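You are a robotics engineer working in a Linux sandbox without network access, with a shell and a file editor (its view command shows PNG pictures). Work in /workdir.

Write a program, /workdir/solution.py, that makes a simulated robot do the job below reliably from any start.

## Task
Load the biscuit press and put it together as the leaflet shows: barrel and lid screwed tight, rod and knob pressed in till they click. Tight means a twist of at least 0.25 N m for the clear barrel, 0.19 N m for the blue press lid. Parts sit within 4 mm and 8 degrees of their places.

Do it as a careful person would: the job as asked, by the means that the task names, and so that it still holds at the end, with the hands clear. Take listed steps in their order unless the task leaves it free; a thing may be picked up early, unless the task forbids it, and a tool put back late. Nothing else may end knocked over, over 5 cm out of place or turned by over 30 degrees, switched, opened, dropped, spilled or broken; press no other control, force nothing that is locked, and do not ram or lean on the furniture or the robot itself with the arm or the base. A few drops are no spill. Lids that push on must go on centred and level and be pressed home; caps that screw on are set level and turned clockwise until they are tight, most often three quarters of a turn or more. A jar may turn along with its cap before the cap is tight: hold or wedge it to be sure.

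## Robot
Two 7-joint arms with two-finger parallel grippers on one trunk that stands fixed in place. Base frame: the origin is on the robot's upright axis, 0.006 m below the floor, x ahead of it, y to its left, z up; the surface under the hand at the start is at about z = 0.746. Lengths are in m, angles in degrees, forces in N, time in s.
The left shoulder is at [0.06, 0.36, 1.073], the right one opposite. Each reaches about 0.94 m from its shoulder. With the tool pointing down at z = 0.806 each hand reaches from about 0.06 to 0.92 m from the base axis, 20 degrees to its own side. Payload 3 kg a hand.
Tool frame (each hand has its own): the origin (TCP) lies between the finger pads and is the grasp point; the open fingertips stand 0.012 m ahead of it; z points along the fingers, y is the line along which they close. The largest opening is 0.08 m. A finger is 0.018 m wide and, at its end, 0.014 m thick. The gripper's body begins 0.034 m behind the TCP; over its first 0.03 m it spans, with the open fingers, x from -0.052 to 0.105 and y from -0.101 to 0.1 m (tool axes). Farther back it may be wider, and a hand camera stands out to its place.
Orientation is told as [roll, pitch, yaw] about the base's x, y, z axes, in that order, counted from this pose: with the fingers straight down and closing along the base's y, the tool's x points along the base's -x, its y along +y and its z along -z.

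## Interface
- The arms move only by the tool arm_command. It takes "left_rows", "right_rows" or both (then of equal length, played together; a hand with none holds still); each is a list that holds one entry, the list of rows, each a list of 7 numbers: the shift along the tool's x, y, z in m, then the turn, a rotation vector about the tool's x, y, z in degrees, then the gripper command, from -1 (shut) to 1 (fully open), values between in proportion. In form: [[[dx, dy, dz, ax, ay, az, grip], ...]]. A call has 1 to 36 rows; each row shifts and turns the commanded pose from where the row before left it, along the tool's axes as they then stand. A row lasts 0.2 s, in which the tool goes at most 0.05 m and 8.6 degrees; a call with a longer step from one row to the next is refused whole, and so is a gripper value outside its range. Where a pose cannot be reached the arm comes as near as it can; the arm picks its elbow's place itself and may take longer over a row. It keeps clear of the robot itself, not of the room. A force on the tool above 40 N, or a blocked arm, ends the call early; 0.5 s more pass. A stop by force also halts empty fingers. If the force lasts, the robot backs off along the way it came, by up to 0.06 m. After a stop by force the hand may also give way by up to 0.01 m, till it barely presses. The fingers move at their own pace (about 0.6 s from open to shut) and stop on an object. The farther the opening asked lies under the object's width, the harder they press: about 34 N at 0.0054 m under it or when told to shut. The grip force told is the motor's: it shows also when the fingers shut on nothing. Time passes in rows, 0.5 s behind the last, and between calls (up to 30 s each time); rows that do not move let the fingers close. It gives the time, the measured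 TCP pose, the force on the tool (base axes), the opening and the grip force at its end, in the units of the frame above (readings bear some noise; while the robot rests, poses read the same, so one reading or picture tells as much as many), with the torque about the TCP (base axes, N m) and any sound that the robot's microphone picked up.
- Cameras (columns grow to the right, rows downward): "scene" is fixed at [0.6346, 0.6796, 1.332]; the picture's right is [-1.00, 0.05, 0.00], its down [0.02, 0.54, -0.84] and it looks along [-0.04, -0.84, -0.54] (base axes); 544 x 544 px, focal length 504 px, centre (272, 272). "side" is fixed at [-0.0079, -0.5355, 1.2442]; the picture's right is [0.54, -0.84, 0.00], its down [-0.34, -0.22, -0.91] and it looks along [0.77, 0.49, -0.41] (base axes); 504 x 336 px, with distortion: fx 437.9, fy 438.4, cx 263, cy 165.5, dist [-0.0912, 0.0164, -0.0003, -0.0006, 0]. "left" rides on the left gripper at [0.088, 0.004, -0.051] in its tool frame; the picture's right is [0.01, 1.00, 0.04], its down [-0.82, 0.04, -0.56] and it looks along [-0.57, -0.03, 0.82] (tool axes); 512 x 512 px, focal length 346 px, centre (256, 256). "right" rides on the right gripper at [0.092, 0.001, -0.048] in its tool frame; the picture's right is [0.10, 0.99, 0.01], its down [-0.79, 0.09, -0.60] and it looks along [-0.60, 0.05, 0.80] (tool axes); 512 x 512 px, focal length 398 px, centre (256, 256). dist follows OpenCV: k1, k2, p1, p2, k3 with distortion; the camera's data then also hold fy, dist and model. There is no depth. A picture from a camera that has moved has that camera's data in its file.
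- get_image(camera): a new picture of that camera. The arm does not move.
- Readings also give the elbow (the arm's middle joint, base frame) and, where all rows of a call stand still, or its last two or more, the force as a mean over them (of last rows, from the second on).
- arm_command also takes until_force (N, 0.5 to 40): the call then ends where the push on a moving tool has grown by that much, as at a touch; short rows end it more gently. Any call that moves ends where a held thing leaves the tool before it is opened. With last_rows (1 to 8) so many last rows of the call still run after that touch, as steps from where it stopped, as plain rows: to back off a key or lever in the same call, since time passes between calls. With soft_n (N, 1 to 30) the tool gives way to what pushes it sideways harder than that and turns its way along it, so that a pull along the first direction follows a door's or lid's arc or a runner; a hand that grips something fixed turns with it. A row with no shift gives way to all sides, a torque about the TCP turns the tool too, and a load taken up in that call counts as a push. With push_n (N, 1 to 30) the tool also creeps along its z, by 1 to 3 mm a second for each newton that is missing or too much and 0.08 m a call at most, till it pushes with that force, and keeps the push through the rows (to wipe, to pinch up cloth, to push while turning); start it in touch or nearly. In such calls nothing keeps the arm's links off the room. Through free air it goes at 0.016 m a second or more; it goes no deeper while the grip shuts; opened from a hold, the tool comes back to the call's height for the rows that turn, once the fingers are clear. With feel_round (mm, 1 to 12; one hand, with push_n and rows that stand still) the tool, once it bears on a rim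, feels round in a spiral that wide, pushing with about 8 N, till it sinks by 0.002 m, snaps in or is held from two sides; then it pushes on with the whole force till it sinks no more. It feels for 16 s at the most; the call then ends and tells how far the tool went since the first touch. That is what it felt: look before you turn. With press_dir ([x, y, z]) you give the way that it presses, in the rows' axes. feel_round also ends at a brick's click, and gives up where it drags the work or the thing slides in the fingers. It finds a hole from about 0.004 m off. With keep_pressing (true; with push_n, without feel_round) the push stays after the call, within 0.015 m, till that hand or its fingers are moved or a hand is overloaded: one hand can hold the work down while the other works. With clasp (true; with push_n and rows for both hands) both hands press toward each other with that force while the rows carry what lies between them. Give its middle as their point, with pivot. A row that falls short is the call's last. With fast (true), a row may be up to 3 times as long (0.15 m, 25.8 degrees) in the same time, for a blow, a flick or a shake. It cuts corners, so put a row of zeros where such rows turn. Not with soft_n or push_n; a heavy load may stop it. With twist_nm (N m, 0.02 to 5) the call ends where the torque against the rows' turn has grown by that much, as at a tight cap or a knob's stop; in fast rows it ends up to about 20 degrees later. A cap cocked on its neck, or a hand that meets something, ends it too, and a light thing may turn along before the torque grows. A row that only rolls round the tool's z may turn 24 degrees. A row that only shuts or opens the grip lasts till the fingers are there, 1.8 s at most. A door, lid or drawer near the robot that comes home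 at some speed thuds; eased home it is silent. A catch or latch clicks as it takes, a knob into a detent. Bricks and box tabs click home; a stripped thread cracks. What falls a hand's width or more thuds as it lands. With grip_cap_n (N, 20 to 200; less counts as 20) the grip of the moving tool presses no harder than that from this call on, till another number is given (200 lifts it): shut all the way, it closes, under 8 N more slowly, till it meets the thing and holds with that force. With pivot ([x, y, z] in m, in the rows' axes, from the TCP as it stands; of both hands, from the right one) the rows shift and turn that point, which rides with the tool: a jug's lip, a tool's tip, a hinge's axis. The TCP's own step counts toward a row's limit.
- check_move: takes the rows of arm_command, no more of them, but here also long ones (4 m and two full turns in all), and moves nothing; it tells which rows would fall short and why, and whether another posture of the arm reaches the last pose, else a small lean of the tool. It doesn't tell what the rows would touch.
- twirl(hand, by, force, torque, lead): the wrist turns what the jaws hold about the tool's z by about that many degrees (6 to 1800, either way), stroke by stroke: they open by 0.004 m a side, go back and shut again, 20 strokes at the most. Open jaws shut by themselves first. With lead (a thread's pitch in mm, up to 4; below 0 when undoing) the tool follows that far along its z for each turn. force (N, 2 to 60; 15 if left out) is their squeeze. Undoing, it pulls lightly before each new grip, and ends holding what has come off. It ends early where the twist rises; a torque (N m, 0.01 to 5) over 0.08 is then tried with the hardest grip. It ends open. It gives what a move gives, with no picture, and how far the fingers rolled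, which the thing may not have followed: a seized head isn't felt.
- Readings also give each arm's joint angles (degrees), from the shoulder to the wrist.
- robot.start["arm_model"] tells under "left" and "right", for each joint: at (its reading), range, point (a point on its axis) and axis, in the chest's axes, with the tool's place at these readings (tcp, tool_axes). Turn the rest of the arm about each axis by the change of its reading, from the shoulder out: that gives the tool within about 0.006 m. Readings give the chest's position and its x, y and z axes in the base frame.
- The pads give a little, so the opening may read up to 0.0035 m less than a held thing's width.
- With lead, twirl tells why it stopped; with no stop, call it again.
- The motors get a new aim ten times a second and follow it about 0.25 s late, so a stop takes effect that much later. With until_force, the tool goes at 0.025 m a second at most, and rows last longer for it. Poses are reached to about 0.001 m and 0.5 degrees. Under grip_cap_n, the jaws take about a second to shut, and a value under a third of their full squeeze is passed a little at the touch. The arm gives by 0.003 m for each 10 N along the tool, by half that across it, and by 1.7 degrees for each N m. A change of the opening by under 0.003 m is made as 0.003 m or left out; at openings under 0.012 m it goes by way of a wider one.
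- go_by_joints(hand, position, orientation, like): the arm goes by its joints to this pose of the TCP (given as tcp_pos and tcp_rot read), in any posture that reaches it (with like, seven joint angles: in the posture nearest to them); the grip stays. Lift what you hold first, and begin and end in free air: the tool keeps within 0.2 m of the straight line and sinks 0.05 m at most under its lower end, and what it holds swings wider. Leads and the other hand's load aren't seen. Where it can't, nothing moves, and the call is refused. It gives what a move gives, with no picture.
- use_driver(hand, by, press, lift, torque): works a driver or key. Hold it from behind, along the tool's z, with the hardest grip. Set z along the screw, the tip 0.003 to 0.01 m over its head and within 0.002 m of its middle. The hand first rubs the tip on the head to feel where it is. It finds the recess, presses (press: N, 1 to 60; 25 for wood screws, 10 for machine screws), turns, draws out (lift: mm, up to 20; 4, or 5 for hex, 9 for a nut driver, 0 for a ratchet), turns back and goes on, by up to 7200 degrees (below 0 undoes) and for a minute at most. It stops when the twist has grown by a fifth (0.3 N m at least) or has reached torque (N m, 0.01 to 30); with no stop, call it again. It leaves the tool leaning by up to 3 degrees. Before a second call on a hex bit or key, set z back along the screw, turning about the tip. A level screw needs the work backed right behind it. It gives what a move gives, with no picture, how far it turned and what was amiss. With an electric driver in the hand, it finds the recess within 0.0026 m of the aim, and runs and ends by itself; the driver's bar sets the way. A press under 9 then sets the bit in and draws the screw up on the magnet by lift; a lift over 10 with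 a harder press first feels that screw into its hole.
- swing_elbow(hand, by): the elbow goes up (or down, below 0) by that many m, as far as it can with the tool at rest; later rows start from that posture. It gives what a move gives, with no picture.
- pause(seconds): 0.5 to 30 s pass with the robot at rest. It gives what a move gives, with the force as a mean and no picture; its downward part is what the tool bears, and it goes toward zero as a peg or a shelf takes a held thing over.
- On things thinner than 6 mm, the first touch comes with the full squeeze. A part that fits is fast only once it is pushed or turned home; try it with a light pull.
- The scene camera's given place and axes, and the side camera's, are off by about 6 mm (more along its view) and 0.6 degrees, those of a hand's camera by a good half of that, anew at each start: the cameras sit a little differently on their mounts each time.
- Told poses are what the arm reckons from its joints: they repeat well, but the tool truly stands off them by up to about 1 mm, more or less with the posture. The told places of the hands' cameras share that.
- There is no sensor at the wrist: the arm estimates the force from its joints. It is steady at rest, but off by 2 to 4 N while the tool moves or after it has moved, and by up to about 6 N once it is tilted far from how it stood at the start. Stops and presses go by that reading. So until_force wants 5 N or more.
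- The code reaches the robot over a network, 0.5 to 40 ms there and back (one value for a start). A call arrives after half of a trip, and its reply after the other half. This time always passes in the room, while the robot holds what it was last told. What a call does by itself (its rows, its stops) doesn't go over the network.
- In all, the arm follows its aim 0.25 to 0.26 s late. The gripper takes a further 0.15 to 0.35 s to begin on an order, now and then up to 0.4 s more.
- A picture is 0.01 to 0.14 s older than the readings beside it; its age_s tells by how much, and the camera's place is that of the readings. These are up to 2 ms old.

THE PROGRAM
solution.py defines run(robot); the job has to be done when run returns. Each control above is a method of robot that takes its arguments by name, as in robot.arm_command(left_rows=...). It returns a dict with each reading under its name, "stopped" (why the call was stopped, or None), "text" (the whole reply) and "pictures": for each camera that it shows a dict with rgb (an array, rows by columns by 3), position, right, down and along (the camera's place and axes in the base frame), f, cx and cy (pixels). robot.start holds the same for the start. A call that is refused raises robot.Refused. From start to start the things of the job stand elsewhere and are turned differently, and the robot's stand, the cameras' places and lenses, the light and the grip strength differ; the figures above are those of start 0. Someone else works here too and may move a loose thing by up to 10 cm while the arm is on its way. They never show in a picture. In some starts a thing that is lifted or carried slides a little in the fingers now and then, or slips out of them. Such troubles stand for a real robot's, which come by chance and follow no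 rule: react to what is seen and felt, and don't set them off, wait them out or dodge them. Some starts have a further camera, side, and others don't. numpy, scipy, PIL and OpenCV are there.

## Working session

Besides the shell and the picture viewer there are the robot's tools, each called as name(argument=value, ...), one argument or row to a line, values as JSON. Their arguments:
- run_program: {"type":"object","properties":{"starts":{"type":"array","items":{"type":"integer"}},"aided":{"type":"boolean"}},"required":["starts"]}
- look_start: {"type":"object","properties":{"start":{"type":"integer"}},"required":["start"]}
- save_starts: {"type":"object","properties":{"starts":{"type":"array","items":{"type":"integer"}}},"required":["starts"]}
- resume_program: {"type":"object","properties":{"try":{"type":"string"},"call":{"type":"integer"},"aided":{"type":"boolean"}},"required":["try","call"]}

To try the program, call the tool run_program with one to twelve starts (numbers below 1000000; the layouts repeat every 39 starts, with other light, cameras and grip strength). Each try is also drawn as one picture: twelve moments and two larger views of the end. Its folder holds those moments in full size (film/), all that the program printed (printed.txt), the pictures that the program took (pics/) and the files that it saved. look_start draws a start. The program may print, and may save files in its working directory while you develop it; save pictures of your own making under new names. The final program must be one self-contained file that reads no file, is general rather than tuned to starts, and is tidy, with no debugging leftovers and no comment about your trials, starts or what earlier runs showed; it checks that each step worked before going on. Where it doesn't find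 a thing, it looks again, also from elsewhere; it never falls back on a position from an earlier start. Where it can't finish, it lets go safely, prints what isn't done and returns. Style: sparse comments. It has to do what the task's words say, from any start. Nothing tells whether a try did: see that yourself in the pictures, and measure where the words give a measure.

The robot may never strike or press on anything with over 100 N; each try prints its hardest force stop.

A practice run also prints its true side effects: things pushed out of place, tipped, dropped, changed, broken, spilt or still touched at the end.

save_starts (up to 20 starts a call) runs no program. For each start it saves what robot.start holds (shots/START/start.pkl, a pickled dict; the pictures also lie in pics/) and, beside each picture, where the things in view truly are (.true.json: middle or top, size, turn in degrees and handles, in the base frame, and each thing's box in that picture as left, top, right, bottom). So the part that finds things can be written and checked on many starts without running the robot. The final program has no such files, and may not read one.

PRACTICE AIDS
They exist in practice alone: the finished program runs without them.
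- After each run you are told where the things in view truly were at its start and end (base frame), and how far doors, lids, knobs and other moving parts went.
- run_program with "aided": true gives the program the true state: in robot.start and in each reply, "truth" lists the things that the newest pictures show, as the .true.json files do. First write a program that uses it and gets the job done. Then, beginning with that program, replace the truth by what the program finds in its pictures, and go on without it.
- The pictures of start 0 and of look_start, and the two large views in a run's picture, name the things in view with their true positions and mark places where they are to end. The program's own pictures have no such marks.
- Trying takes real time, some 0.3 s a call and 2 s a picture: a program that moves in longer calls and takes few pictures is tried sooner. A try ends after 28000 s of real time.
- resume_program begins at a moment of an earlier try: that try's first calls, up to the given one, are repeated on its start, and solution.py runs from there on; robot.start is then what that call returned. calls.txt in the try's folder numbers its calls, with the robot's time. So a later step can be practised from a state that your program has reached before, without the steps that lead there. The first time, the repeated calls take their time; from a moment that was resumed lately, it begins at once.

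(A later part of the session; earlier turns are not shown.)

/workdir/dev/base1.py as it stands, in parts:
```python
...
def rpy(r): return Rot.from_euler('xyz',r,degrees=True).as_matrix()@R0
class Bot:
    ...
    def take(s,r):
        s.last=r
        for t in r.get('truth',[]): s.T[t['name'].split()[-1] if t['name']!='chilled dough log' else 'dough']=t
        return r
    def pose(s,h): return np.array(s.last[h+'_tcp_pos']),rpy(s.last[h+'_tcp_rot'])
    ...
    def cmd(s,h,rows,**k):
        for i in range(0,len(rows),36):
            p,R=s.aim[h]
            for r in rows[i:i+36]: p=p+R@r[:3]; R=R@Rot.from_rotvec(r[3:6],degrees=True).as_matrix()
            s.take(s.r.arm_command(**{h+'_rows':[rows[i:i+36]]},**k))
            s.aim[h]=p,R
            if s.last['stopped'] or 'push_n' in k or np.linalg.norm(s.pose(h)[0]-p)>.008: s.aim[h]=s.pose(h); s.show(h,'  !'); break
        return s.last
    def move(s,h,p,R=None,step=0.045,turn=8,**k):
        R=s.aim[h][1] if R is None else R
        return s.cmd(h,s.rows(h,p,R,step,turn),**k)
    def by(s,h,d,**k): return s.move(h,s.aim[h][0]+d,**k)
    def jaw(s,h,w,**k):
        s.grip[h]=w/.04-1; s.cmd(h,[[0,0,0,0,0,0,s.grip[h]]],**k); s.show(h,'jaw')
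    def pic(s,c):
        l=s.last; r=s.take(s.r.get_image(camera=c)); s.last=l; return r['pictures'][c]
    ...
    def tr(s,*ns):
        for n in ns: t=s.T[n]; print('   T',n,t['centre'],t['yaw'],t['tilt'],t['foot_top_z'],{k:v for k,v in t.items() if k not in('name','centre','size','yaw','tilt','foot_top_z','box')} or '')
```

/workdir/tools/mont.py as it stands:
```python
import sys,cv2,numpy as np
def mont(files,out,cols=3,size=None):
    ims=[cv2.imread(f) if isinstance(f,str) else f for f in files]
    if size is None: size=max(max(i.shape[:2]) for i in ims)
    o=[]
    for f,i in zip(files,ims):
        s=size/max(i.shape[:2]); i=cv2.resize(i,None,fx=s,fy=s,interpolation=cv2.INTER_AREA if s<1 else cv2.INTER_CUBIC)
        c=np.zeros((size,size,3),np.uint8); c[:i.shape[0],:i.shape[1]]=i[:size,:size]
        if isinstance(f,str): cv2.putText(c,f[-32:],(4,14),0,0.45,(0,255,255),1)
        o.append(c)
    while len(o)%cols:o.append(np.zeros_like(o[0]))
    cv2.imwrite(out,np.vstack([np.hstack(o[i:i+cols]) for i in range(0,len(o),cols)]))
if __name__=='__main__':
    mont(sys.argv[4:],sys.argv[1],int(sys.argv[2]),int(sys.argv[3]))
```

resume_program(
  try="008_start16",
  call=108,
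  aided=true,
)

```text
start 16: the program ran to its end; ended at 236 s after 70 calls; force stops 0; side effects: none; picture: runs/011_start16/film.png
truly, at the start (base frame, m): press foot middle [0.724, 0.113, 0.751], turned -169.0 degrees; star disc middle [0.715, 0.332, 0.771], turned 99.0 degrees; chilled dough log middle [0.577, 0.252, 0.779], turned 159.0 degrees; white piston middle [0.751, -0.004, 0.753], turned 1.0 degrees; red dosing collar middle [0.818, 0.127, 0.748], turned 150.0 degrees; black cross handle middle [0.611, -0.076, 0.746], turned 46.0 degrees; clear barrel middle [0.62, 0.064, 0.763], turned 179.0 degrees; piston rod middle [0.71, 0.259, 0.789], turned 79.0 degrees; blue press lid middle [0.625, -0.228, 0.752], turned -152.0 degrees; blue end knob middle [0.846, 0.197, 0.748], turned 145.0 degrees; parts holder middle [0.711, 0.299, 0.754], turned -92.0 degrees; biscuit chimney middle [0.73, 0.545, 0.757], turned -101.0 degrees
truly, at the end (base frame, m): press foot middle [0.504, -0.033, 0.751], turned 72.0 degrees; star disc middle [0.504, -0.033, 0.752], turned -1.0 degrees; chilled dough log middle [0.578, 0.252, 0.779], turned 159.0 degrees; white piston middle [0.504, -0.033, 0.768], turned -3.0 degrees; red dosing collar middle [0.818, 0.127, 0.748], turned 150.0 degrees; black cross handle middle [0.611, -0.076, 0.746], turned 46.0 degrees; clear barrel middle [0.504, -0.033, 0.804], turned 168.0 degrees; piston rod middle [0.505, -0.032, 0.814], turned 80.0 degrees; blue press lid middle [0.625, -0.228, 0.752], turned -152.0 degrees; blue end knob middle [0.846, 0.197, 0.748], turned 145.0 degrees
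 [0.1, 0.3, -20.1] F [-1.8, -0.1, -1.4] [-0.12, -0.05, 0.04] w 0.0384 0.9 
0.0355 l 161.7 [0.578, 0.2522, 0.8112] [0.0, 0.3, -20.1] F [-0.9, -0.6, -1.6] [-0.02, 0.04, 0.01] w 0.0358 0.0 
   T dough [0.578, 0.252, 0.779] 159.0 0 [0.738, 0.819] 
 l 166.5 [0.5048, -0.0333, 0.9679] [0.2, 0.3, -20.1] F [0.0, 0.3, -2.7] [-0.16, 0.0, -0.12] w 0.0358 0.1 
   T dough [0.578, 0.252, 0.779] 159.0 0 [0.738, 0.819] 
   T barrel [0.504, -0.033, 0.804] 168.0 0 [0.754, 0.855] 
   T piston [0.505, -0.033, 0.893] 1.0 0 [0.879, 0.907] 
 l 192.6 [0.5056, -0.0329, 0.908] [-0.2, 0.1, -20.1] F [-1.3, -0.8, 0.1] [0.05, -0.04, -0.05] w 0.0199 40.1 
   T piston [0.504, -0.033, 0.768] -1.0 0 [0.754, 0.782] 
   T rod [0.504, -0.032, 0.934] 80.0 0 [0.887, 0.981] 
 l 210.7 [0.5037, -0.0325, 0.9673] [0.3, -0.1, -20.1] F [-2.1, 1.2, -2.4] [-0.22, -0.15, -0.03] w 0.008 40.4 
0.9254 -1.1 [[0.845, 0.939], [0.754, 0.782], [0.738, 0.819]] []
0.9217 -0.3 [[0.842, 0.935], [0.754, 0.782], [0.738, 0.819]] []
0.9196 0.0 [[0.839, 0.933], [0.754, 0.782], [0.738, 0.819]] []
0.9163 -2.0 [[0.836, 0.929], [0.754, 0.782], [0.738, 0.819]] []
0.9127 -1.4 [[0.833, 0.926], [0.754, 0.782], [0.738, 0.819]] []
0.9106 -0.9 [[0.83, 0.924], [0.754, 0.782], [0.738, 0.819]] []
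0.9073 -0.2 [[0.827, 0.92], [0.754, 0.782], [0.738, 0.819]] []
0.9044 -1.4 [[0.824, 0.918], [0.754, 0.782], [0.738, 0.819]] []
0.9012 -0.9 [[0.821, 0.915], [0.754, 0.782], [0.738, 0.819]] []
0.898 -1.5 [[0.818, 0.911], [0.754, 0.782], [0.738, 0.819]] []
0.8955 -1.5 [[0.815, 0.908], [0.754, 0.782], [0.738, 0.819]] []
0.8922 -1.2 [[0.812, 0.905], [0.754, 0.782], [0.738, 0.819]] []
0.8894 -1.7 [[0.809, 0.903], [0.754, 0.782], [0.738, 0.819]] []
0.8862 -1.5 [[0.806, 0.899], [0.754, 0.782], [0.738, 0.819]] []
0.8829 -1.4 [[0.803, 0.896], [0.754, 0.782], [0.738, 0.819]] []
0.88 -1.8 [[0.8, 0.893], [0.754, 0.782], [0.738, 0.819]] []
0.8772 -3.0 [[0.797, 0.89], [0.754, 0.782], [0.738, 0.819]] []
0.8741 -2.9 [[0.794, 0.887], [0.754, 0.782], [0.738, 0.819]] []
0.8716 -2.7 [[0.792, 0.885], [0.754, 0.782], [0.738, 0.819]] []
0.8682 -2.5 [[0.788, 0.881], [0.754, 0.782], [0.738, 0.819]] []
   T rod [0.504, -0.033, 0.814] 80.0 0 [0.767, 0.86] 
   T piston [0.504, -0.033, 0.768] -3.0 0 [0.754, 0.782] 
   T dough [0.578, 0.252, 0.779] 159.0 0 [0.738, 0.819] 
   T foot [0.504, -0.033, 0.751] 72.0 0 [0.738, 0.764] 
{'name': 'chilled dough log', 'centre': [0.578, 0.252, 0.779], 'size': [0.039, 0.039, 0.081], 'yaw': 159.0, 'tilt': 0, 'foot_top_z': [0.738, 0.819]}
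```

```bash
cd /workdir; d=$(ls -d runs/*/|tail -1); head -22 $d/printed.txt | cut -c1-300; tail -1 $d/calls.txt; python3 tools/mont.py /tmp/m.png 3 400 $(ls $d/pics/*png | tail -n 6)
```

```text
0.045 l 158.0 [0.5776, 0.2523, 0.8112] [0.1, 0.3, -20.1] F [-1.6, 0.5, -2.0] [-0.18, 0.0, 0.09] w 0.0454 0.1 
0.0415 l 159.2 [0.5776, 0.2523, 0.8111] [0.1, 0.3, -20.1] F [-1.7, 0.5, -1.9] [-0.17, -0.01, 0.07] w 0.0414 0.1 
0.0385 l 160.4 [0.5779, 0.2522, 0.8113] [0.1, 0.3, -20.1] F [-1.8, -0.1, -1.4] [-0.12, -0.05, 0.04] w 0.0384 0.9 
0.0355 l 161.7 [0.578, 0.2522, 0.8112] [0.0, 0.3, -20.1] F [-0.9, -0.6, -1.6] [-0.02, 0.04, 0.01] w 0.0358 0.0 
   T dough [0.578, 0.252, 0.779] 159.0 0 [0.738, 0.819] 
 l 166.5 [0.5048, -0.0333, 0.9679] [0.2, 0.3, -20.1] F [0.0, 0.3, -2.7] [-0.16, 0.0, -0.12] w 0.0358 0.1 
   T dough [0.578, 0.252, 0.779] 159.0 0 [0.738, 0.819] 
   T barrel [0.504, -0.033, 0.804] 168.0 0 [0.754, 0.855] 
   T piston [0.505, -0.033, 0.893] 1.0 0 [0.879, 0.907] 
 l 192.6 [0.5056, -0.0329, 0.908] [-0.2, 0.1, -20.1] F [-1.3, -0.8, 0.1] [0.05, -0.04, -0.05] w 0.0199 40.1 
   T piston [0.504, -0.033, 0.768] -1.0 0 [0.754, 0.782] 
   T rod [0.504, -0.032, 0.934] 80.0 0 [0.887, 0.981] 
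 l 210.7 [0.5037, -0.0325, 0.9673] [0.3, -0.1, -20.1] F [-2.1, 1.2, -2.4] [-0.22, -0.15, -0.03] w 0.008 40.4 
0.9254 -1.1 [[0.845, 0.939], [0.754, 0.782], [0.738, 0.819]] []
0.9217 -0.3 [[0.842, 0.935], [0.754, 0.782], [0.738, 0.819]] []
0.9196 0.0 [[0.839, 0.933], [0.754, 0.782], [0.738, 0.819]] []
0.9163 -2.0 [[0.836, 0.929], [0.754, 0.782], [0.738, 0.819]] []
0.9127 -1.4 [[0.833, 0.926], [0.754, 0.782], [0.738, 0.819]] []
0.9106 -0.9 [[0.83, 0.924], [0.754, 0.782], [0.738, 0.819]] []
0.9073 -0.2 [[0.827, 0.92], [0.754, 0.782], [0.738, 0.819]] []
0.9044 -1.4 [[0.824, 0.918], [0.754, 0.782], [0.738, 0.819]] []
0.9012 -0.9 [[0.821, 0.915], [0.754, 0.782], [0.738, 0.819]] []
178 235.9 s get_image
```

View /tmp/m.png

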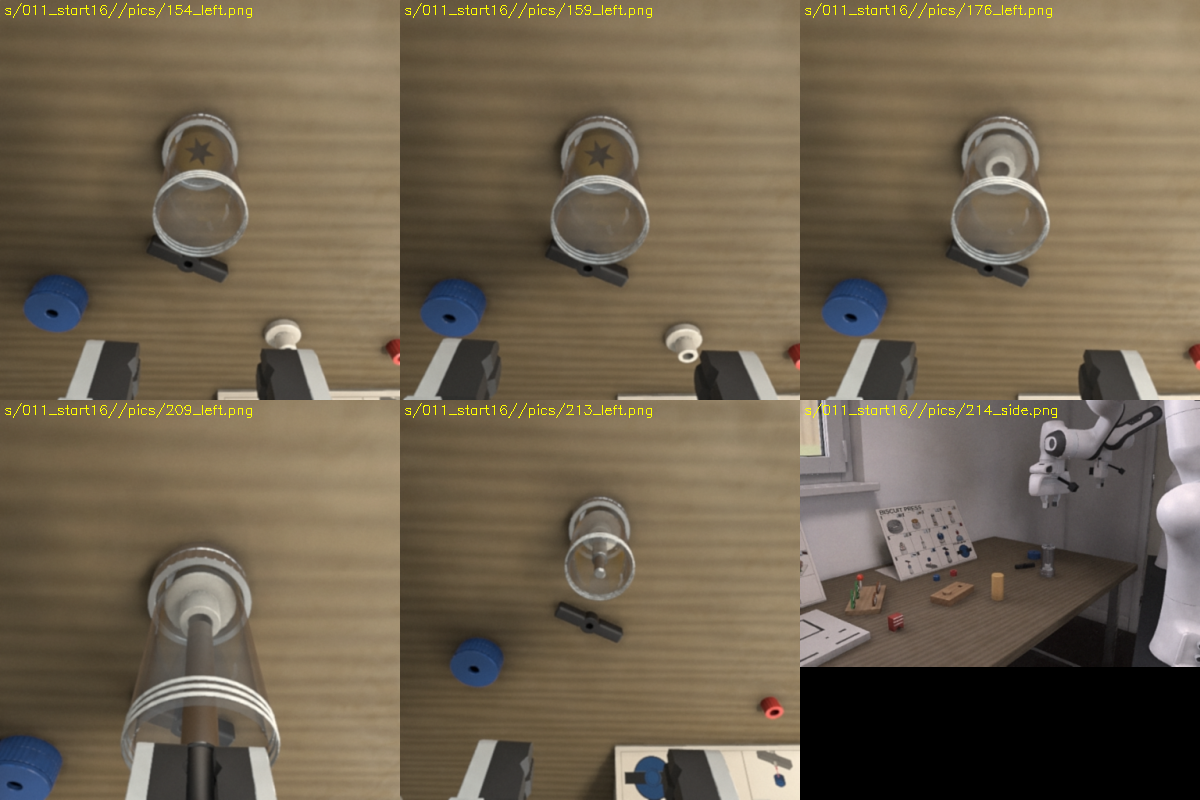

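```bash
cd /workdir && cat dev/base1.py > solution.py; cat >> solution.py <<'E'
def run(robot):
    b=Bot(robot); h='left'; zt=.738
    D=lambda y: rpy([0,0,y])
    show=b.show; b.show=lambda *a:0
    c=b.c('dough'); c[2]=b.T['dough']['foot_top_z'][1]
    b.move(h,c+Z*.05,D(0)); b.jaw(h,.055)
    def width():
        p=b.pic(h); im=p['rgb'].astype(float); 
        X=c-p['position']; d=X@p['along']; u=p['cx']+p['f']*(X@p['right'])/d; v=p['cy']+p['f']*(X@p['down'])/d
        ref=im[int(v)-3:int(v)+3,int(u)-3:int(u)+3].mean((0,1)); m=(np.abs(cv2.GaussianBlur(im,(0,0),1)-ref).sum(2)<60).astype(np.uint8)
        n,lab,st,_=cv2.connectedComponentsWithStats(m); s=st[lab[int(v),int(u)]]; return s[2]*d/p['f']*1000,s[3]
    print(width())
    for w in (.034,.033,.032,.031,.030,.029,.028,.027,.025):
        b.move(h,c-Z*.012); b.jaw(h,w); ff=[b.last['left_finger_force']]; b.take(robot.pause(seconds=1)); ff.append(b.last['left_finger_force']); w1=b.last['left_gripper_width']
        b.by(h,Z*.012,step=.004); z=[b.T['dough']['foot_top_z'][0]]
        for i in range(3): b.take(robot.pause(seconds=4)); z.append(b.T['dough']['foot_top_z'][0]); ff.append(b.last['left_finger_force'])
        w2=b.last['left_gripper_width']
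        b.by(h,-Z*(z[-1]-zt+.0001),step=.004); b.jaw(h,.055); b.move(h,c+Z*.05); b.take(robot.pause(seconds=2))
        print(w,w1,w2,ff,z,width())
E
```

```text
(no output)
```

run_program(
  starts=[16],
  aided=true,
)

```text
start 16: the program ran to its end; ended at 222 s after 111 calls; force stops 0; side effects: none; picture: runs/012_start16/film.png
truly, at the start (base frame, m): press foot middle [0.724, 0.113, 0.751], turned -169.0 degrees; star disc middle [0.715, 0.332, 0.771], turned 99.0 degrees; chilled dough log middle [0.577, 0.252, 0.779], turned 159.0 degrees; white piston middle [0.751, -0.004, 0.753], turned 1.0 degrees; red dosing collar middle [0.818, 0.127, 0.748], turned 150.0 degrees; black cross handle middle [0.611, -0.076, 0.746], turned 46.0 degrees; clear barrel middle [0.62, 0.064, 0.763], turned 179.0 degrees; piston rod middle [0.71, 0.259, 0.789], turned 79.0 degrees; blue press lid middle [0.625, -0.228, 0.752], turned -152.0 degrees; blue end knob middle [0.846, 0.197, 0.748], turned 145.0 degrees; parts holder middle [0.711, 0.299, 0.754], turned -92.0 degrees; biscuit chimney middle [0.73, 0.545, 0.757], turned -101.0 degrees
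truly, at the end (base frame, m): press foot middle [0.724, 0.113, 0.751], turned -169.0 degrees; star disc middle [0.715, 0.332, 0.771], turned 99.0 degrees; chilled dough log middle [0.577, 0.252, 0.779], turned 167.0 degrees; white piston middle [0.751, -0.004, 0.753], turned 1.0 degrees; red dosing collar middle [0.818, 0.127, 0.748], turned 150.0 degrees; black cross handle middle [0.611, -0.076, 0.746], turned 46.0 degrees; clear barrel middle [0.62, 0.064, 0.763], turned 179.0 degrees; piston rod middle [0.71, 0.259, 0.789], turned 79.0 degrees; blue press lid middle [0.625, -0.228, 0.752], turned -152.0 degrees; blue end knob middle [0.846, 0.197, 0.748], turned 145.0 degrees; parts holder middle [0.711, 0.299, 0.754], turned -92.0 degrees; biscuit chimney middle [0.73, 0.545, 0.757], turned -101.0 degrees; biscuit fence middle [0.872, 0.473, 0.762], turned -52.0 degrees; biscuit fence middle [0.929, 0.4, 0.762], turned -52.0 degrees; biscuit rack middle [0.923, 0.453, 0.747], turned -52.0 degrees; biscuit tree middle [0.901, 0.528, 0.776], turned -52.0 degrees
(np.float64(36.836183629982465), np.int32(104))
0.034 0.0323 0.0323 [5.7, 5.8, 5.6, 5.9, 5.9] [0.75, 0.75, 0.75, 0.75] (np.float64(36.87456693406871), np.int32(88))
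0.033 0.0329 0.0329 [0.0, 0.8, 0.3, 0.2, 0.8] [0.738, 0.738, 0.738, 0.738] (np.float64(31.014912283780397), np.int32(68))
0.032 0.0323 0.0323 [0.1, 0.0, 0.1, 0.0, 0.0] [0.738, 0.738, 0.738, 0.738] (np.float64(30.01815653045877), np.int32(117))
0.031 0.0293 0.0293 [1.9, 1.4, 1.7, 1.8, 1.8] [0.751, 0.751, 0.751, 0.751] (np.float64(29.94115853597394), np.int32(72))
0.03 0.0304 0.0304 [0.1, 0.0, 0.0, 0.1, 0.0] [0.738, 0.738, 0.738, 0.738] (np.float64(28.097347706192032), np.int32(124))
0.029 0.0301 0.0301 [2.6, 0.0, 0.0, 0.0, 0.1] [0.738, 0.738, 0.738, 0.738] (np.float64(27.860300726999245), np.int32(116))
0.028 0.0276 0.0276 [15.6, 0.1, 0.4, 0.5, 0.8] [0.738, 0.738, 0.738, 0.738] (np.float64(26.230511105540245), np.int32(117))
0.027 0.0267 0.0274 [1.2, 0.7, 3.1, 4.1, 3.1] [0.744, 0.743, 0.742, 0.742] (np.float64(26.216401103033345), np.int32(113))
0.025 0.0241 0.0244 [3.1, 2.8, 3.2, 3.0, 3.8] [0.75, 0.75, 0.75, 0.749] (np.float64(26.2226996239659), np.int32(69))
```

```bash
cd /workdir && cat > tools/rect.py <<'E'
import cv2,json,numpy as np
def load(f):
    p=json.load(open(f[:-4]+'.json'))
    for k in('position','right','down','along'): p[k]=np.array(p[k])
    p['rgb']=cv2.imread(f)[:,:,::-1].copy(); return p
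def proj(p,X):
    X=X-p['position']; d=X@p['along']; return np.stack([p['cx']+p['f']*(X@p['right'])/d,p['cy']+p['f']*(X@p['down'])/d],-1)
def rect(p,c,half=.03,n=300,u=(1,0,0),v=(0,-1,0)):
    g=(np.arange(n)+.5)/n*2*half-half
    X=np.array(c)+g[None,:,None]*np.array(u)+g[:,None,None]*np.array(v); m=(proj(p,X)-.5).astype(np.float32)
    return cv2.remap(p['rgb'],m[...,0],m[...,1],cv2.INTER_CUBIC)[:,:,::-1].copy()
E
python3 -c "
import sys,glob; sys.path.insert(0,'tools')
from rect import *; from mont import mont
o=[]
for f in sorted(glob.glob('runs/012_start16/pics/*left.png'))[1:]:
    im=rect(load(f),[.577,.252,.819]); cv2.circle(im,(150,150),int(19.7*5),(255,0,0),1); o.append(im)
mont(o,'/tmp/m.png',5,260)"
```

```text
(no output)
```

View /tmp/m.png

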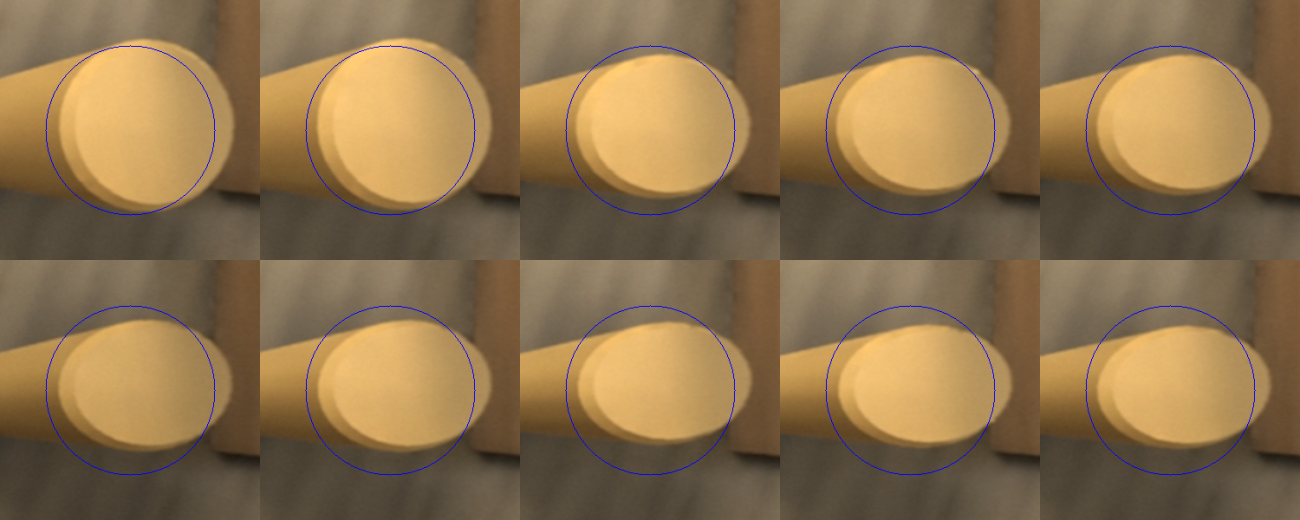

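```bash
cd /workdir && cat dev/base1.py > solution.py; cat >> solution.py <<'E'
def run(robot):
    b=Bot(robot); h='left'; zt=.738
    D=lambda y: rpy([0,0,y])
    show=b.show; b.show=lambda *a:0
    c=b.c('dough'); c[2]=b.T['dough']['foot_top_z'][1]
    b.move(h,c+Z*.05,D(0)); b.jaw(h,.055)
    def width():
        p=b.pic(h); n=300; g=(np.arange(n)+.5)/n*.06-.03
        X=c+g[None,:,None]*np.array([1,0,0])+g[:,None,None]*np.array([0,1,0])-p['position']; d=X@p['along']
        im=cv2.remap(p['rgb'],np.float32(p['cx']+p['f']*(X@p['right'])/d),np.float32(p['cy']+p['f']*(X@p['down'])/d),1).astype(float)
        s=cv2.GaussianBlur(np.log((im[...,0]+5)/(im[...,2]+5)),(0,0),2); th=(np.median(s[120:180,120:180])+np.median(s[:20]))/2
        m=(s>th).astype(np.uint8); _,lab=cv2.connectedComponents(m); return np.sort((lab==lab[150,150])[:,110:190].sum(0))[-8]*.0002
    w00=width(); print('w',w00); w0=.0394
    rng=np.random.default_rng()
    for i in range(14):
        s=rng.integers(4); d=rng.choice([.002,.003,.004,.005]); cap=20 if s%2 else 200
        b.move(h,c-Z*.012)
        if s>=2: b.jaw(h,w0+.001,grip_cap_n=cap)
        b.jaw(h,w0-d,grip_cap_n=cap); ff=[b.last['left_finger_force']]; w1=b.last['left_gripper_width']
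        b.by(h,Z*.006,step=.003); z=b.T['dough']['foot_top_z'][0]; ff.append(b.last['left_finger_force']); w2=b.last['left_gripper_width']
        b.by(h,-Z*(z-zt+.0001),step=.004); b.jaw(h,.055); b.move(h,c+Z*.05)
        wn=width()/w00*.0394
        print('near' if s>=2 else 'far ',cap,'w0 %.1f ask %.1f got %.1f %.1f'%(w0*1e3,(w0-d)*1e3,w1*1e3,w2*1e3),ff,'lift %.0f'%((z-zt)*1e3),'dent %.1f'%((w0-wn)*1e3)); w0=wn
        if w0<.028: break
E
```

```text
(no output)
```

run_program(
  starts=[16,55,94],
  aided=true,
)

```text
start 16: the program ran to its end; ended at 103 s after 110 calls; force stops 0; side effects: none; picture: runs/013_start16/film.png
truly, at the start (base frame, m): press foot middle [0.724, 0.113, 0.751], turned -169.0 degrees; star disc middle [0.715, 0.332, 0.771], turned 99.0 degrees; chilled dough log middle [0.577, 0.252, 0.779], turned 159.0 degrees; white piston middle [0.751, -0.004, 0.753], turned 1.0 degrees; red dosing collar middle [0.818, 0.127, 0.748], turned 150.0 degrees; black cross handle middle [0.611, -0.076, 0.746], turned 46.0 degrees; clear barrel middle [0.62, 0.064, 0.763], turned 179.0 degrees; piston rod middle [0.71, 0.259, 0.789], turned 79.0 degrees; blue press lid middle [0.625, -0.228, 0.752], turned -152.0 degrees; blue end knob middle [0.846, 0.197, 0.748], turned 145.0 degrees; parts holder middle [0.711, 0.299, 0.754], turned -92.0 degrees; biscuit chimney middle [0.73, 0.545, 0.757], turned -101.0 degrees
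truly, at the end (base frame, m): press foot middle [0.724, 0.113, 0.751], turned -169.0 degrees; star disc middle [0.715, 0.332, 0.771], turned 99.0 degrees; chilled dough log middle [0.574, 0.252, 0.779], turned 168.0 degrees; white piston middle [0.751, -0.004, 0.753], turned 1.0 degrees; red dosing collar middle [0.818, 0.127, 0.748], turned 150.0 degrees; black cross handle middle [0.611, -0.076, 0.746], turned 46.0 degrees; clear barrel middle [0.62, 0.064, 0.763], turned 179.0 degrees; piston rod middle [0.71, 0.259, 0.789], turned 79.0 degrees; blue press lid middle [0.625, -0.228, 0.752], turned -152.0 degrees; blue end knob middle [0.846, 0.197, 0.748], turned 145.0 degrees; parts holder middle [0.711, 0.299, 0.754], turned -92.0 degrees; biscuit chimney middle [0.73, 0.545, 0.757], turned -101.0 degrees; biscuit fence middle [0.872, 0.473, 0.762], turned -52.0 degrees; biscuit fence middle [0.929, 0.4, 0.762], turned -52.0 degrees; biscuit rack middle [0.923, 0.453, 0.747], turned -52.0 degrees; biscuit tree middle [0.901, 0.528, 0.776], turned -52.0 degrees
w 0.040400000000000005
near 200 w0 39.4 ask 34.4 got 33.0 33.0 [5.0, 5.1] lift 7 dent 0.2
near 20 w0 39.2 ask 35.2 got 34.2 34.2 [2.8, 3.2] lift 6 dent 0.0
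far  20 w0 39.2 ask 35.2 got 33.7 33.7 [3.8, 3.6] lift 6 dent 0.2
far  20 w0 39.0 ask 37.0 got 37.0 36.8 [1.7, 1.3] lift 1 dent -0.2
near 20 w0 39.2 ask 36.2 got 36.3 36.3 [1.8, 1.8] lift 6 dent 0.2
far  20 w0 39.0 ask 34.0 got 34.0 33.9 [3.6, 2.8] lift 1 dent 0.0
far  200 w0 39.0 ask 34.0 got 32.8 32.8 [4.9, 5.8] lift 6 dent 0.0
near 200 w0 39.0 ask 35.0 got 33.6 33.6 [3.5, 3.9] lift 6 dent 0.0
near 20 w0 39.0 ask 35.0 got 34.6 34.7 [0.1, 0.5] lift 0 dent 3.9
far  20 w0 35.1 ask 30.1 got 29.7 29.5 [4.5, 3.5] lift 1 dent 0.0
near 20 w0 35.1 ask 30.1 got 29.5 29.5 [4.0, 4.4] lift 6 dent 0.2
near 20 w0 34.9 ask 32.9 got 32.9 33.5 [0.9, 2.8] lift 1 dent 0.0
near 20 w0 34.9 ask 32.9 got 32.8 33.5 [1.3, 4.2] lift 0 dent 0.0
near 20 w0 34.9 ask 32.9 got 32.8 33.0 [0.5, 2.8] lift 1 dent 0.0

start 55: the program ran to its end; ended at 95 s after 104 calls; force stops 0; side effects: none; picture: runs/013_start55/film.png
truly, at the start (base frame, m): press foot middle [0.724, 0.113, 0.751], turned -169.0 degrees; star disc middle [0.715, 0.332, 0.771], turned 99.0 degrees; chilled dough log middle [0.577, 0.252, 0.779], turned 159.0 degrees; white piston middle [0.751, -0.004, 0.753], turned 1.0 degrees; red dosing collar middle [0.818, 0.127, 0.748], turned 150.0 degrees; black cross handle middle [0.611, -0.076, 0.746], turned 46.0 degrees; clear barrel middle [0.62, 0.064, 0.763], turned 179.0 degrees; piston rod middle [0.71, 0.259, 0.789], turned 79.0 degrees; blue press lid middle [0.625, -0.228, 0.752], turned -152.0 degrees; blue end knob middle [0.846, 0.197, 0.748], turned 145.0 degrees; parts holder middle [0.711, 0.299, 0.754], turned -92.0 degrees; biscuit chimney middle [0.73, 0.545, 0.757], turned -101.0 degrees; biscuit fence middle [0.872, 0.473,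 0.762], turned -52.0 degrees; biscuit fence middle [0.929, 0.4, 0.762], turned -52.0 degrees; biscuit rack middle [0.923, 0.453, 0.747], turned -52.0 degrees; biscuit tree middle [0.901, 0.528, 0.776], turned -52.0 degrees
truly, at the end (base frame, m): press foot middle [0.724, 0.113, 0.751], turned -169.0 degrees; star disc middle [0.715, 0.332, 0.771], turned 99.0 degrees; chilled dough log middle [0.574, 0.252, 0.779], turned 168.0 degrees; white piston middle [0.751, -0.004, 0.753], turned 1.0 degrees; red dosing collar middle [0.818, 0.127, 0.748], turned 150.0 degrees; black cross handle middle [0.611, -0.076, 0.746], turned 46.0 degrees; clear barrel middle [0.62, 0.064, 0.763], turned 179.0 degrees; piston rod middle [0.71, 0.259, 0.789], turned 79.0 degrees; blue press lid middle [0.625, -0.228, 0.752], turned -152.0 degrees; blue end knob middle [0.846, 0.197, 0.748], turned 145.0 degrees; parts holder middle [0.711, 0.299, 0.754], turned -92.0 degrees; biscuit chimney middle [0.73, 0.545, 0.757], turned -101.0 degrees; biscuit fence middle [0.872, 0.473, 0.762], turned -52.0 degrees; biscuit fence middle [0.929, 0.4, 0.762], turned -52.0 degrees; biscuit rack middle [0.923, 0.453, 0.747], turned -52.0 degrees; biscuit tree middle [0.901, 0.528, 0.776], turned -52.0 degrees
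w 0.04
far  20 w0 39.4 ask 36.4 got 36.7 36.4 [1.4, 1.1] lift 1 dent 0.2
far  200 w0 39.2 ask 36.2 got 36.4 36.4 [0.6, 1.2] lift 6 dent 0.2
near 20 w0 39.0 ask 35.0 got 35.6 35.3 [2.4, 1.6] lift 6 dent -0.2
far  20 w0 39.2 ask 35.2 got 36.4 35.6 [1.7, 2.0] lift 1 dent 0.0
far  200 w0 39.2 ask 37.2 got 37.4 37.4 [0.7, 0.9] lift 0 dent 0.0
far  20 w0 39.2 ask 35.2 got 35.6 35.3 [2.5, 2.3] lift 6 dent 0.0
far  20 w0 39.2 ask 37.2 got 37.4 37.4 [0.3, 1.5] lift 1 dent 0.0
far  200 w0 39.2 ask 34.2 got 34.6 34.9 [0.1, 3.2] lift 1 dent 3.3
far  20 w0 35.9 ask 33.9 got 35.3 35.3 [0.1, 0.4] lift 0 dent 0.2
far  20 w0 35.7 ask 30.7 got 27.0 31.0 [15.9, 1.8] lift 4 dent 1.8
far  20 w0 33.9 ask 30.9 got 31.7 25.6 [6.4, 11.9] lift 1 dent 1.2
near 20 w0 32.7 ask 29.7 got 25.6 29.9 [2.2, 0.1] lift 0 dent 1.4
near 20 w0 31.3 ask 28.3 got 29.2 28.1 [1.9, 0.3] lift 0 dent 0.0
far  200 w0 31.3 ask 29.3 got 29.5 29.5 [1.3, 2.3] lift 0 dent 0.0

start 94: the program ran to its end; ended at 98 s after 106 calls; force stops 0; side effects: none; picture: runs/013_start94/film.png
truly, at the start (base frame, m): press foot middle [0.724, 0.113, 0.751], turned -169.0 degrees; star disc middle [0.715, 0.332, 0.771], turned 99.0 degrees; chilled dough log middle [0.577, 0.252, 0.779], turned 159.0 degrees; white piston middle [0.751, -0.004, 0.753], turned 1.0 degrees; red dosing collar middle [0.818, 0.127, 0.748], turned 150.0 degrees; black cross handle middle [0.611, -0.076, 0.746], turned 46.0 degrees; clear barrel middle [0.62, 0.064, 0.763], turned 179.0 degrees; piston rod middle [0.71, 0.259, 0.789], turned 79.0 degrees; blue press lid middle [0.625, -0.228, 0.752], turned -152.0 degrees; blue end knob middle [0.846, 0.197, 0.748], turned 145.0 degrees; parts holder middle [0.711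, 0.299, 0.754], turned -92.0 degrees; biscuit chimney middle [0.73, 0.545, 0.757], turned -101.0 degrees; biscuit fence middle [0.872, 0.473, 0.762], turned -52.0 degrees; biscuit fence middle [0.929, 0.4, 0.762], turned -52.0 degrees
truly, at the end (base frame, m): press foot middle [0.724, 0.113, 0.751], turned -169.0 degrees; star disc middle [0.715, 0.332, 0.771], turned 99.0 degrees; chilled dough log middle [0.574, 0.251, 0.779], turned 168.0 degrees; white piston middle [0.751, -0.004, 0.753], turned 1.0 degrees; red dosing collar middle [0.818, 0.127, 0.748], turned 150.0 degrees; black cross handle middle [0.611, -0.076, 0.746], turned 46.0 degrees; clear barrel middle [0.62, 0.064, 0.763], turned 179.0 degrees; piston rod middle [0.71, 0.259, 0.789], turned 79.0 degrees; blue press lid middle [0.625, -0.228, 0.752], turned -152.0 degrees; blue end knob middle [0.846, 0.197, 0.748], turned 145.0 degrees; parts holder middle [0.711, 0.299, 0.754], turned -92.0 degrees; biscuit chimney middle [0.73, 0.545, 0.757], turned -101.0 degrees; biscuit fence middle [0.872, 0.473, 0.762], turned -52.0 degrees; biscuit fence middle [0.929, 0.4, 0.762], turned -52.0 degrees; biscuit rack middle [0.923, 0.453, 0.747], turned -52.0 degrees; biscuit tree middle [0.901, 0.528, 0.776], turned -52.0 degrees
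w 0.037000000000000005
far  20 w0 39.4 ask 34.4 got 34.7 35.0 [1.8, 2.7] lift 6 dent 0.2
far  20 w0 39.2 ask 35.2 got 34.7 34.7 [3.3, 3.1] lift 6 dent 0.0
far  20 w0 39.2 ask 35.2 got 34.7 34.7 [2.9, 3.3] lift 6 dent 0.0
far  200 w0 39.2 ask 36.2 got 36.3 36.3 [1.8, 1.3] lift 2 dent 0.2
far  200 w0 39.0 ask 37.0 got 36.3 36.3 [1.7, 1.6] lift 4 dent 0.0
far  20 w0 39.0 ask 36.0 got 35.6 35.6 [1.6, 2.3] lift 6 dent -0.4
near 200 w0 39.4 ask 35.4 got 35.0 35.0 [2.4, 2.0] lift 6 dent 0.4
near 200 w0 39.0 ask 35.0 got 35.6 35.6 [2.0, 2.1] lift 6 dent -0.2
far  200 w0 39.2 ask 34.2 got 34.7 34.7 [2.9, 3.1] lift 5 dent -0.2
near 200 w0 39.4 ask 36.4 got 35.6 35.6 [1.6, 1.8] lift 6 dent 0.2
far  200 w0 39.2 ask 34.2 got 34.7 34.7 [2.1, 1.7] lift 6 dent -0.2
far  20 w0 39.4 ask 34.4 got 28.7 34.7 [12.4, 0.5] lift 0 dent 3.8
near 20 w0 35.6 ask 31.6 got 31.7 31.7 [1.8, 1.9] lift 0 dent 0.2
near 20 w0 35.4 ask 30.4 got 25.1 25.7 [13.0, 15.1] lift 0 dent 3.4
```

```bash
cd /workdir
cat dev/base1.py > solution.py; cat >> solution.py <<'E'
def run(robot):
    b=Bot(robot); h='left'; g='right'; zt=.738
    D=lambda y: rpy([0,0,y])
    show=b.show; b.show=lambda *a:0
    A=np.array([.5038,-.0331,zt])
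    b.cmd(h,[[0,0,-.04,0,0,0,.5]]); b.aim[h]=b.pose(h); b.jaw(h,.07)
    b.move(h,A+Z*.14,D(-110)); b.move(h,A+Z*.2)
    def pick(n,dz,w,up,y=(-110,-20),**k):
        c=b.c(n); c[2]=b.T[n]['foot_top_z'][1]
        b.move(h,[*b.aim[h][0][:2],zt+up]); b.move(h,[*c[:2],zt+up],D(y[0])); b.jaw(h,w); b.move(h,c+Z*dz)
        if y[0]!=y[1]: b.jaw(h,0,**k); b.jaw(h,w); b.move(h,c+Z*dz,D(y[1]))
        if n=='dough':
            for w in (.042,.0353): b.jaw(h,w); show(h,w)
        else: b.jaw(h,0,**k)
        b.move(h,[*c[:2],zt+up],step=.025); b.move(h,A+Z*up,D(-20),step=.025); b.tr(n); show(h)
    pick('dough',-.008,.06,.23,y=(-20,-20))
    if b.c('dough')[2]<.85: return
    b.move(h,A+Z*.205); b.pic(h); b.move(h,A+Z*.133,until_force=6,step=.003); b.jaw(h,.06); b.move(h,A+Z*.2); b.pic(h); b.tr('dough','barrel')
    pick('piston',.002,.05,.17,grip_cap_n=200); b.move(h,A+Z*.155); b.move(h,A+Z*.125,until_force=6,step=.002); b.jaw(h,.05); b.move(h,A+Z*.2); b.pic(h); b.tr('piston')
    pick('rod',-.014,.04,.23,y=(-20,-20)); b.move(h,A+Z*.212); b.move(h,A+Z*.19,step=.002)
    for i in range(20):
        b.by(h,-Z*.003); l=b.last; print(l['left_tcp_pos'][2],l['left_force'][2],[b.T[n]['foot_top_z'] for n in('rod','piston','dough')],[x for x in l['text'].split('\n') if not x.startswith(('left','right','chest','t:'))])
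        if l['left_force'][2]>28 or 'click' in l['text']: break
    b.pic(h)
    b.by(h,Z*.003*(i+1),step=.003); b.jaw(h,.04); b.move(h,A+Z*.27); b.pic(h); b.tr('rod','piston','dough','foot'); print(b.T['dough']); b.pic('side')
E
```

```text
(no output)
```

resume_program(
  try="008_start16",
  call=108,
  aided=true,
)

```text
start 16: the program ran to its end; ended at 164 s after 12 calls; force stops 0; side effects: none; picture: runs/014_start16/film.png
truly, at the start (base frame, m): press foot middle [0.724, 0.113, 0.751], turned -169.0 degrees; star disc middle [0.715, 0.332, 0.771], turned 99.0 degrees; chilled dough log middle [0.577, 0.252, 0.779], turned 159.0 degrees; white piston middle [0.751, -0.004, 0.753], turned 1.0 degrees; red dosing collar middle [0.818, 0.127, 0.748], turned 150.0 degrees; black cross handle middle [0.611, -0.076, 0.746], turned 46.0 degrees; clear barrel middle [0.62, 0.064, 0.763], turned 179.0 degrees; piston rod middle [0.71, 0.259, 0.789], turned 79.0 degrees; blue press lid middle [0.625, -0.228, 0.752], turned -152.0 degrees; blue end knob middle [0.846, 0.197, 0.748], turned 145.0 degrees; parts holder middle [0.711, 0.299, 0.754], turned -92.0 degrees; biscuit chimney middle [0.73, 0.545, 0.757], turned -101.0 degrees
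truly, at the end (base frame, m): press foot middle [0.504, -0.033, 0.751], turned 72.0 degrees; star disc middle [0.504, -0.033, 0.752], turned -1.0 degrees; chilled dough log middle [0.578, 0.252, 0.779], turned 159.0 degrees; white piston middle [0.751, -0.004, 0.753], turned 1.0 degrees; red dosing collar middle [0.818, 0.127, 0.748], turned 150.0 degrees; black cross handle middle [0.611, -0.076, 0.746], turned 46.0 degrees; clear barrel middle [0.504, -0.033, 0.804], turned 168.0 degrees; piston rod middle [0.71, 0.259, 0.789], turned 79.0 degrees; blue press lid middle [0.625, -0.228, 0.752], turned -152.0 degrees; blue end knob middle [0.846, 0.197, 0.748], turned 145.0 degrees; parts holder middle [0.711, 0.299, 0.754], turned -92.0 degrees
0.042 l 158.0 [0.5776, 0.2523, 0.8112] [0.1, 0.3, -20.1] F [-1.6, 0.5, -2.0] [-0.18, 0.0, 0.09] w 0.0424 0.1 
0.0353 l 159.0 [0.5777, 0.2522, 0.8112] [0.1, 0.3, -20.1] F [-1.6, 0.2, -1.7] [-0.14, -0.01, 0.07] w 0.0332 4.3 {'stopped': 'stopped in row 1 (left hand): the held thing left the tool; the commanded pose is now the measured one'}
   T dough [0.578, 0.252, 0.779] 159.0 0 [0.738, 0.819] 
 l 163.9 [0.5039, -0.033, 0.9678] [0.2, 0.4, -20.0] F [-2.1, -0.8, -2.3] [-0.05, -0.08, -0.01] w 0.0363 0.1
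```

```bash
cd /workdir; d=$(ls -d runs/*/|tail -1); head -12 $d/printed.txt | cut -c1-300; tail -1 $d/calls.txt; python3 tools/mont.py /tmp/m.png 3 400 $(ls $d/pics/*png | tail -n 6)
```

```text
0.042 l 158.0 [0.5776, 0.2523, 0.8112] [0.1, 0.3, -20.1] F [-1.6, 0.5, -2.0] [-0.18, 0.0, 0.09] w 0.0424 0.1 
0.0353 l 159.0 [0.5777, 0.2522, 0.8112] [0.1, 0.3, -20.1] F [-1.6, 0.2, -1.7] [-0.14, -0.01, 0.07] w 0.0332 4.3 {'stopped': 'stopped in row 1 (left hand): the held thing left the tool; the commanded pose is now the measured one'}
   T dough [0.578, 0.252, 0.779] 159.0 0 [0.738, 0.819] 
 l 163.9 [0.5039, -0.033, 0.9678] [0.2, 0.4, -20.0] F [-2.1, -0.8, -2.3] [-0.05, -0.08, -0.01] w 0.0363 0.1 
120 163.9 s arm_commandls: cannot access 'runs/014_start16//pics/*png': No such file or directory
Traceback (most recent call last):
  File "/workdir/tools/mont.py", line 14, in <module>
    mont(sys.argv[4:],sys.argv[1],int(sys.argv[2]),int(sys.argv[3]))
    ~~~~^^^^^^^^^^^^^^^^^^^^^^^^^^^^^^^^^^^^^^^^^^^^^^^^^^^^^^^^^^^^
  File "/workdir/tools/mont.py", line 12, in mont
    cv2.imwrite(out,np.vstack([np.hstack(o[i:i+cols]) for i in range(0,len(o),cols)]))
                    ~~~~~~~~~^^^^^^^^^^^^^^^^^^^^^^^^^^^^^^^^^^^^^^^^^^^^^^^^^^^^^^^^
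ValueError: need at least one array to concatenate
```

View /tmp/m.png

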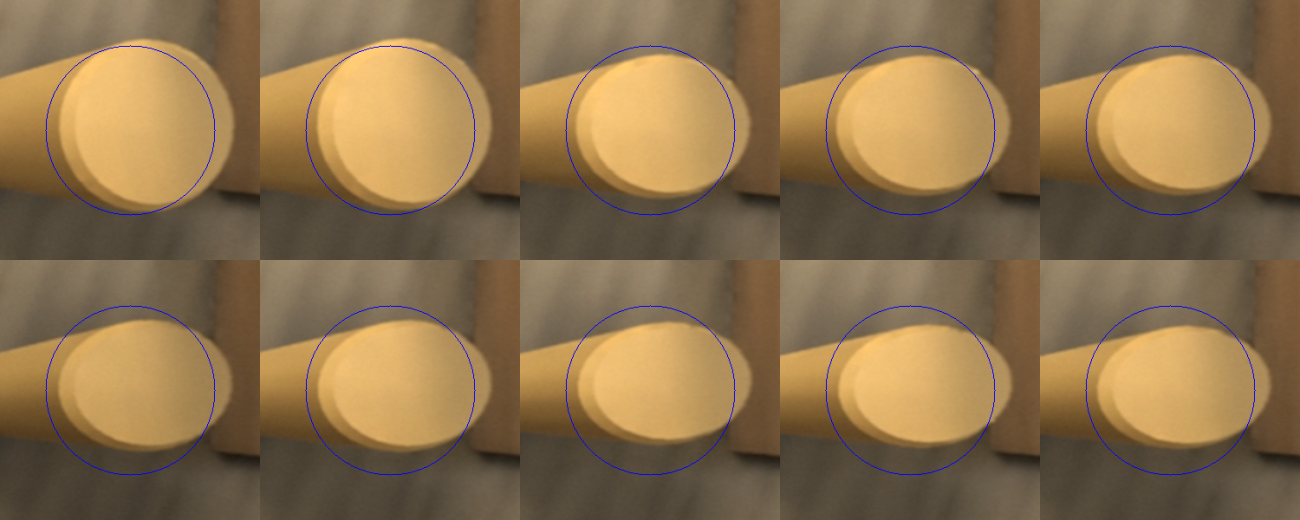

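```bash
cd /workdir && cat dev/base1.py > solution.py; cat >> solution.py <<'E'
def run(robot):
    b=Bot(robot); h='left'
    D=lambda y: rpy([0,0,y])
    show=b.show; b.show=lambda *a:0
    c=b.c('dough'); c[2]=b.T['dough']['foot_top_z'][1]
    b.move(h,c+Z*.05,D(0)); b.jaw(h,.055)
    def width():
        p=b.pic(h); n=300; g=(np.arange(n)+.5)/n*.06-.03
        X=c+g[None,:,None]*np.array([1,0,0])+g[:,None,None]*np.array([0,1,0])-p['position']; d=X@p['along']
        im=cv2.remap(p['rgb'],np.float32(p['cx']+p['f']*(X@p['right'])/d),np.float32(p['cy']+p['f']*(X@p['down'])/d),1).astype(float)
        s=cv2.GaussianBlur(np.log((im[...,0]+5)/(im[...,2]+5)),(0,0),2); th=(np.median(s[120:180,120:180])+np.median(s[:20]))/2
        m=(s>th).astype(np.uint8); _,lab=cv2.connectedComponents(m); return np.sort((lab==lab[150,150])[:,110:190].sum(0))[-8]*.0002
    w00=width(); w0=.0394
    rng=np.random.default_rng(); b.move(h,c-Z*.012); out=open('log.txt','w')
    for i in range(90):
        o=rng.choice([.0005,.004,.02,.04]); d=rng.choice([.003,.0035,.004]); mv=rng.integers(2)
        b.jaw(h,min(.08,w0+o)); wo=b.last['left_gripper_width']
        b.grip[h]=(w0-d)/.04-1
        b.cmd(h,[[0,0,0,0,0,0,b.grip[h]]] if not mv else [[0,0,.0002*(-1)**j,0,0,0,b.grip[h]] for j in range(2)])
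        st=b.last['stopped']
        r=[(b.last['left_gripper_width'],b.last['left_finger_force'])]
        b.cmd(h,[[0,0,.0002*(-1)**j,0,0,0,b.grip[h]] for j in range(4)]); r+=[(b.last['left_gripper_width'],b.last['left_finger_force'])]
        b.jaw(h,.05); wn=w0
        if r[1][1]<1 or abs(r[0][0]-r[1][0])>.0005 or r[1][1]>6:
            b.move(h,c+Z*.05); wn=width()/w00*.0394; b.move(h,c-Z*.012)
        print('mv',mv,'open %4.1f d %.1f | oerr %4.1f sq %.1f %.1f'%(o*1e3,d*1e3,(wo-w0-o)*1e3,(w0-r[0][0])*1e3,(w0-r[1][0])*1e3),r[0][1],r[1][1],'w0 %.1f dent %.1f'%(w0*1e3,(w0-wn)*1e3),'ST' if st else '',file=out,flush=True); w0=wn
        if w0<.024: break
    b.jaw(h,0); b.take(robot.pause(seconds=5)); show(h); b.jaw(h,.08); b.move(h,c+Z*.05)
E
```

```text
(no output)
```

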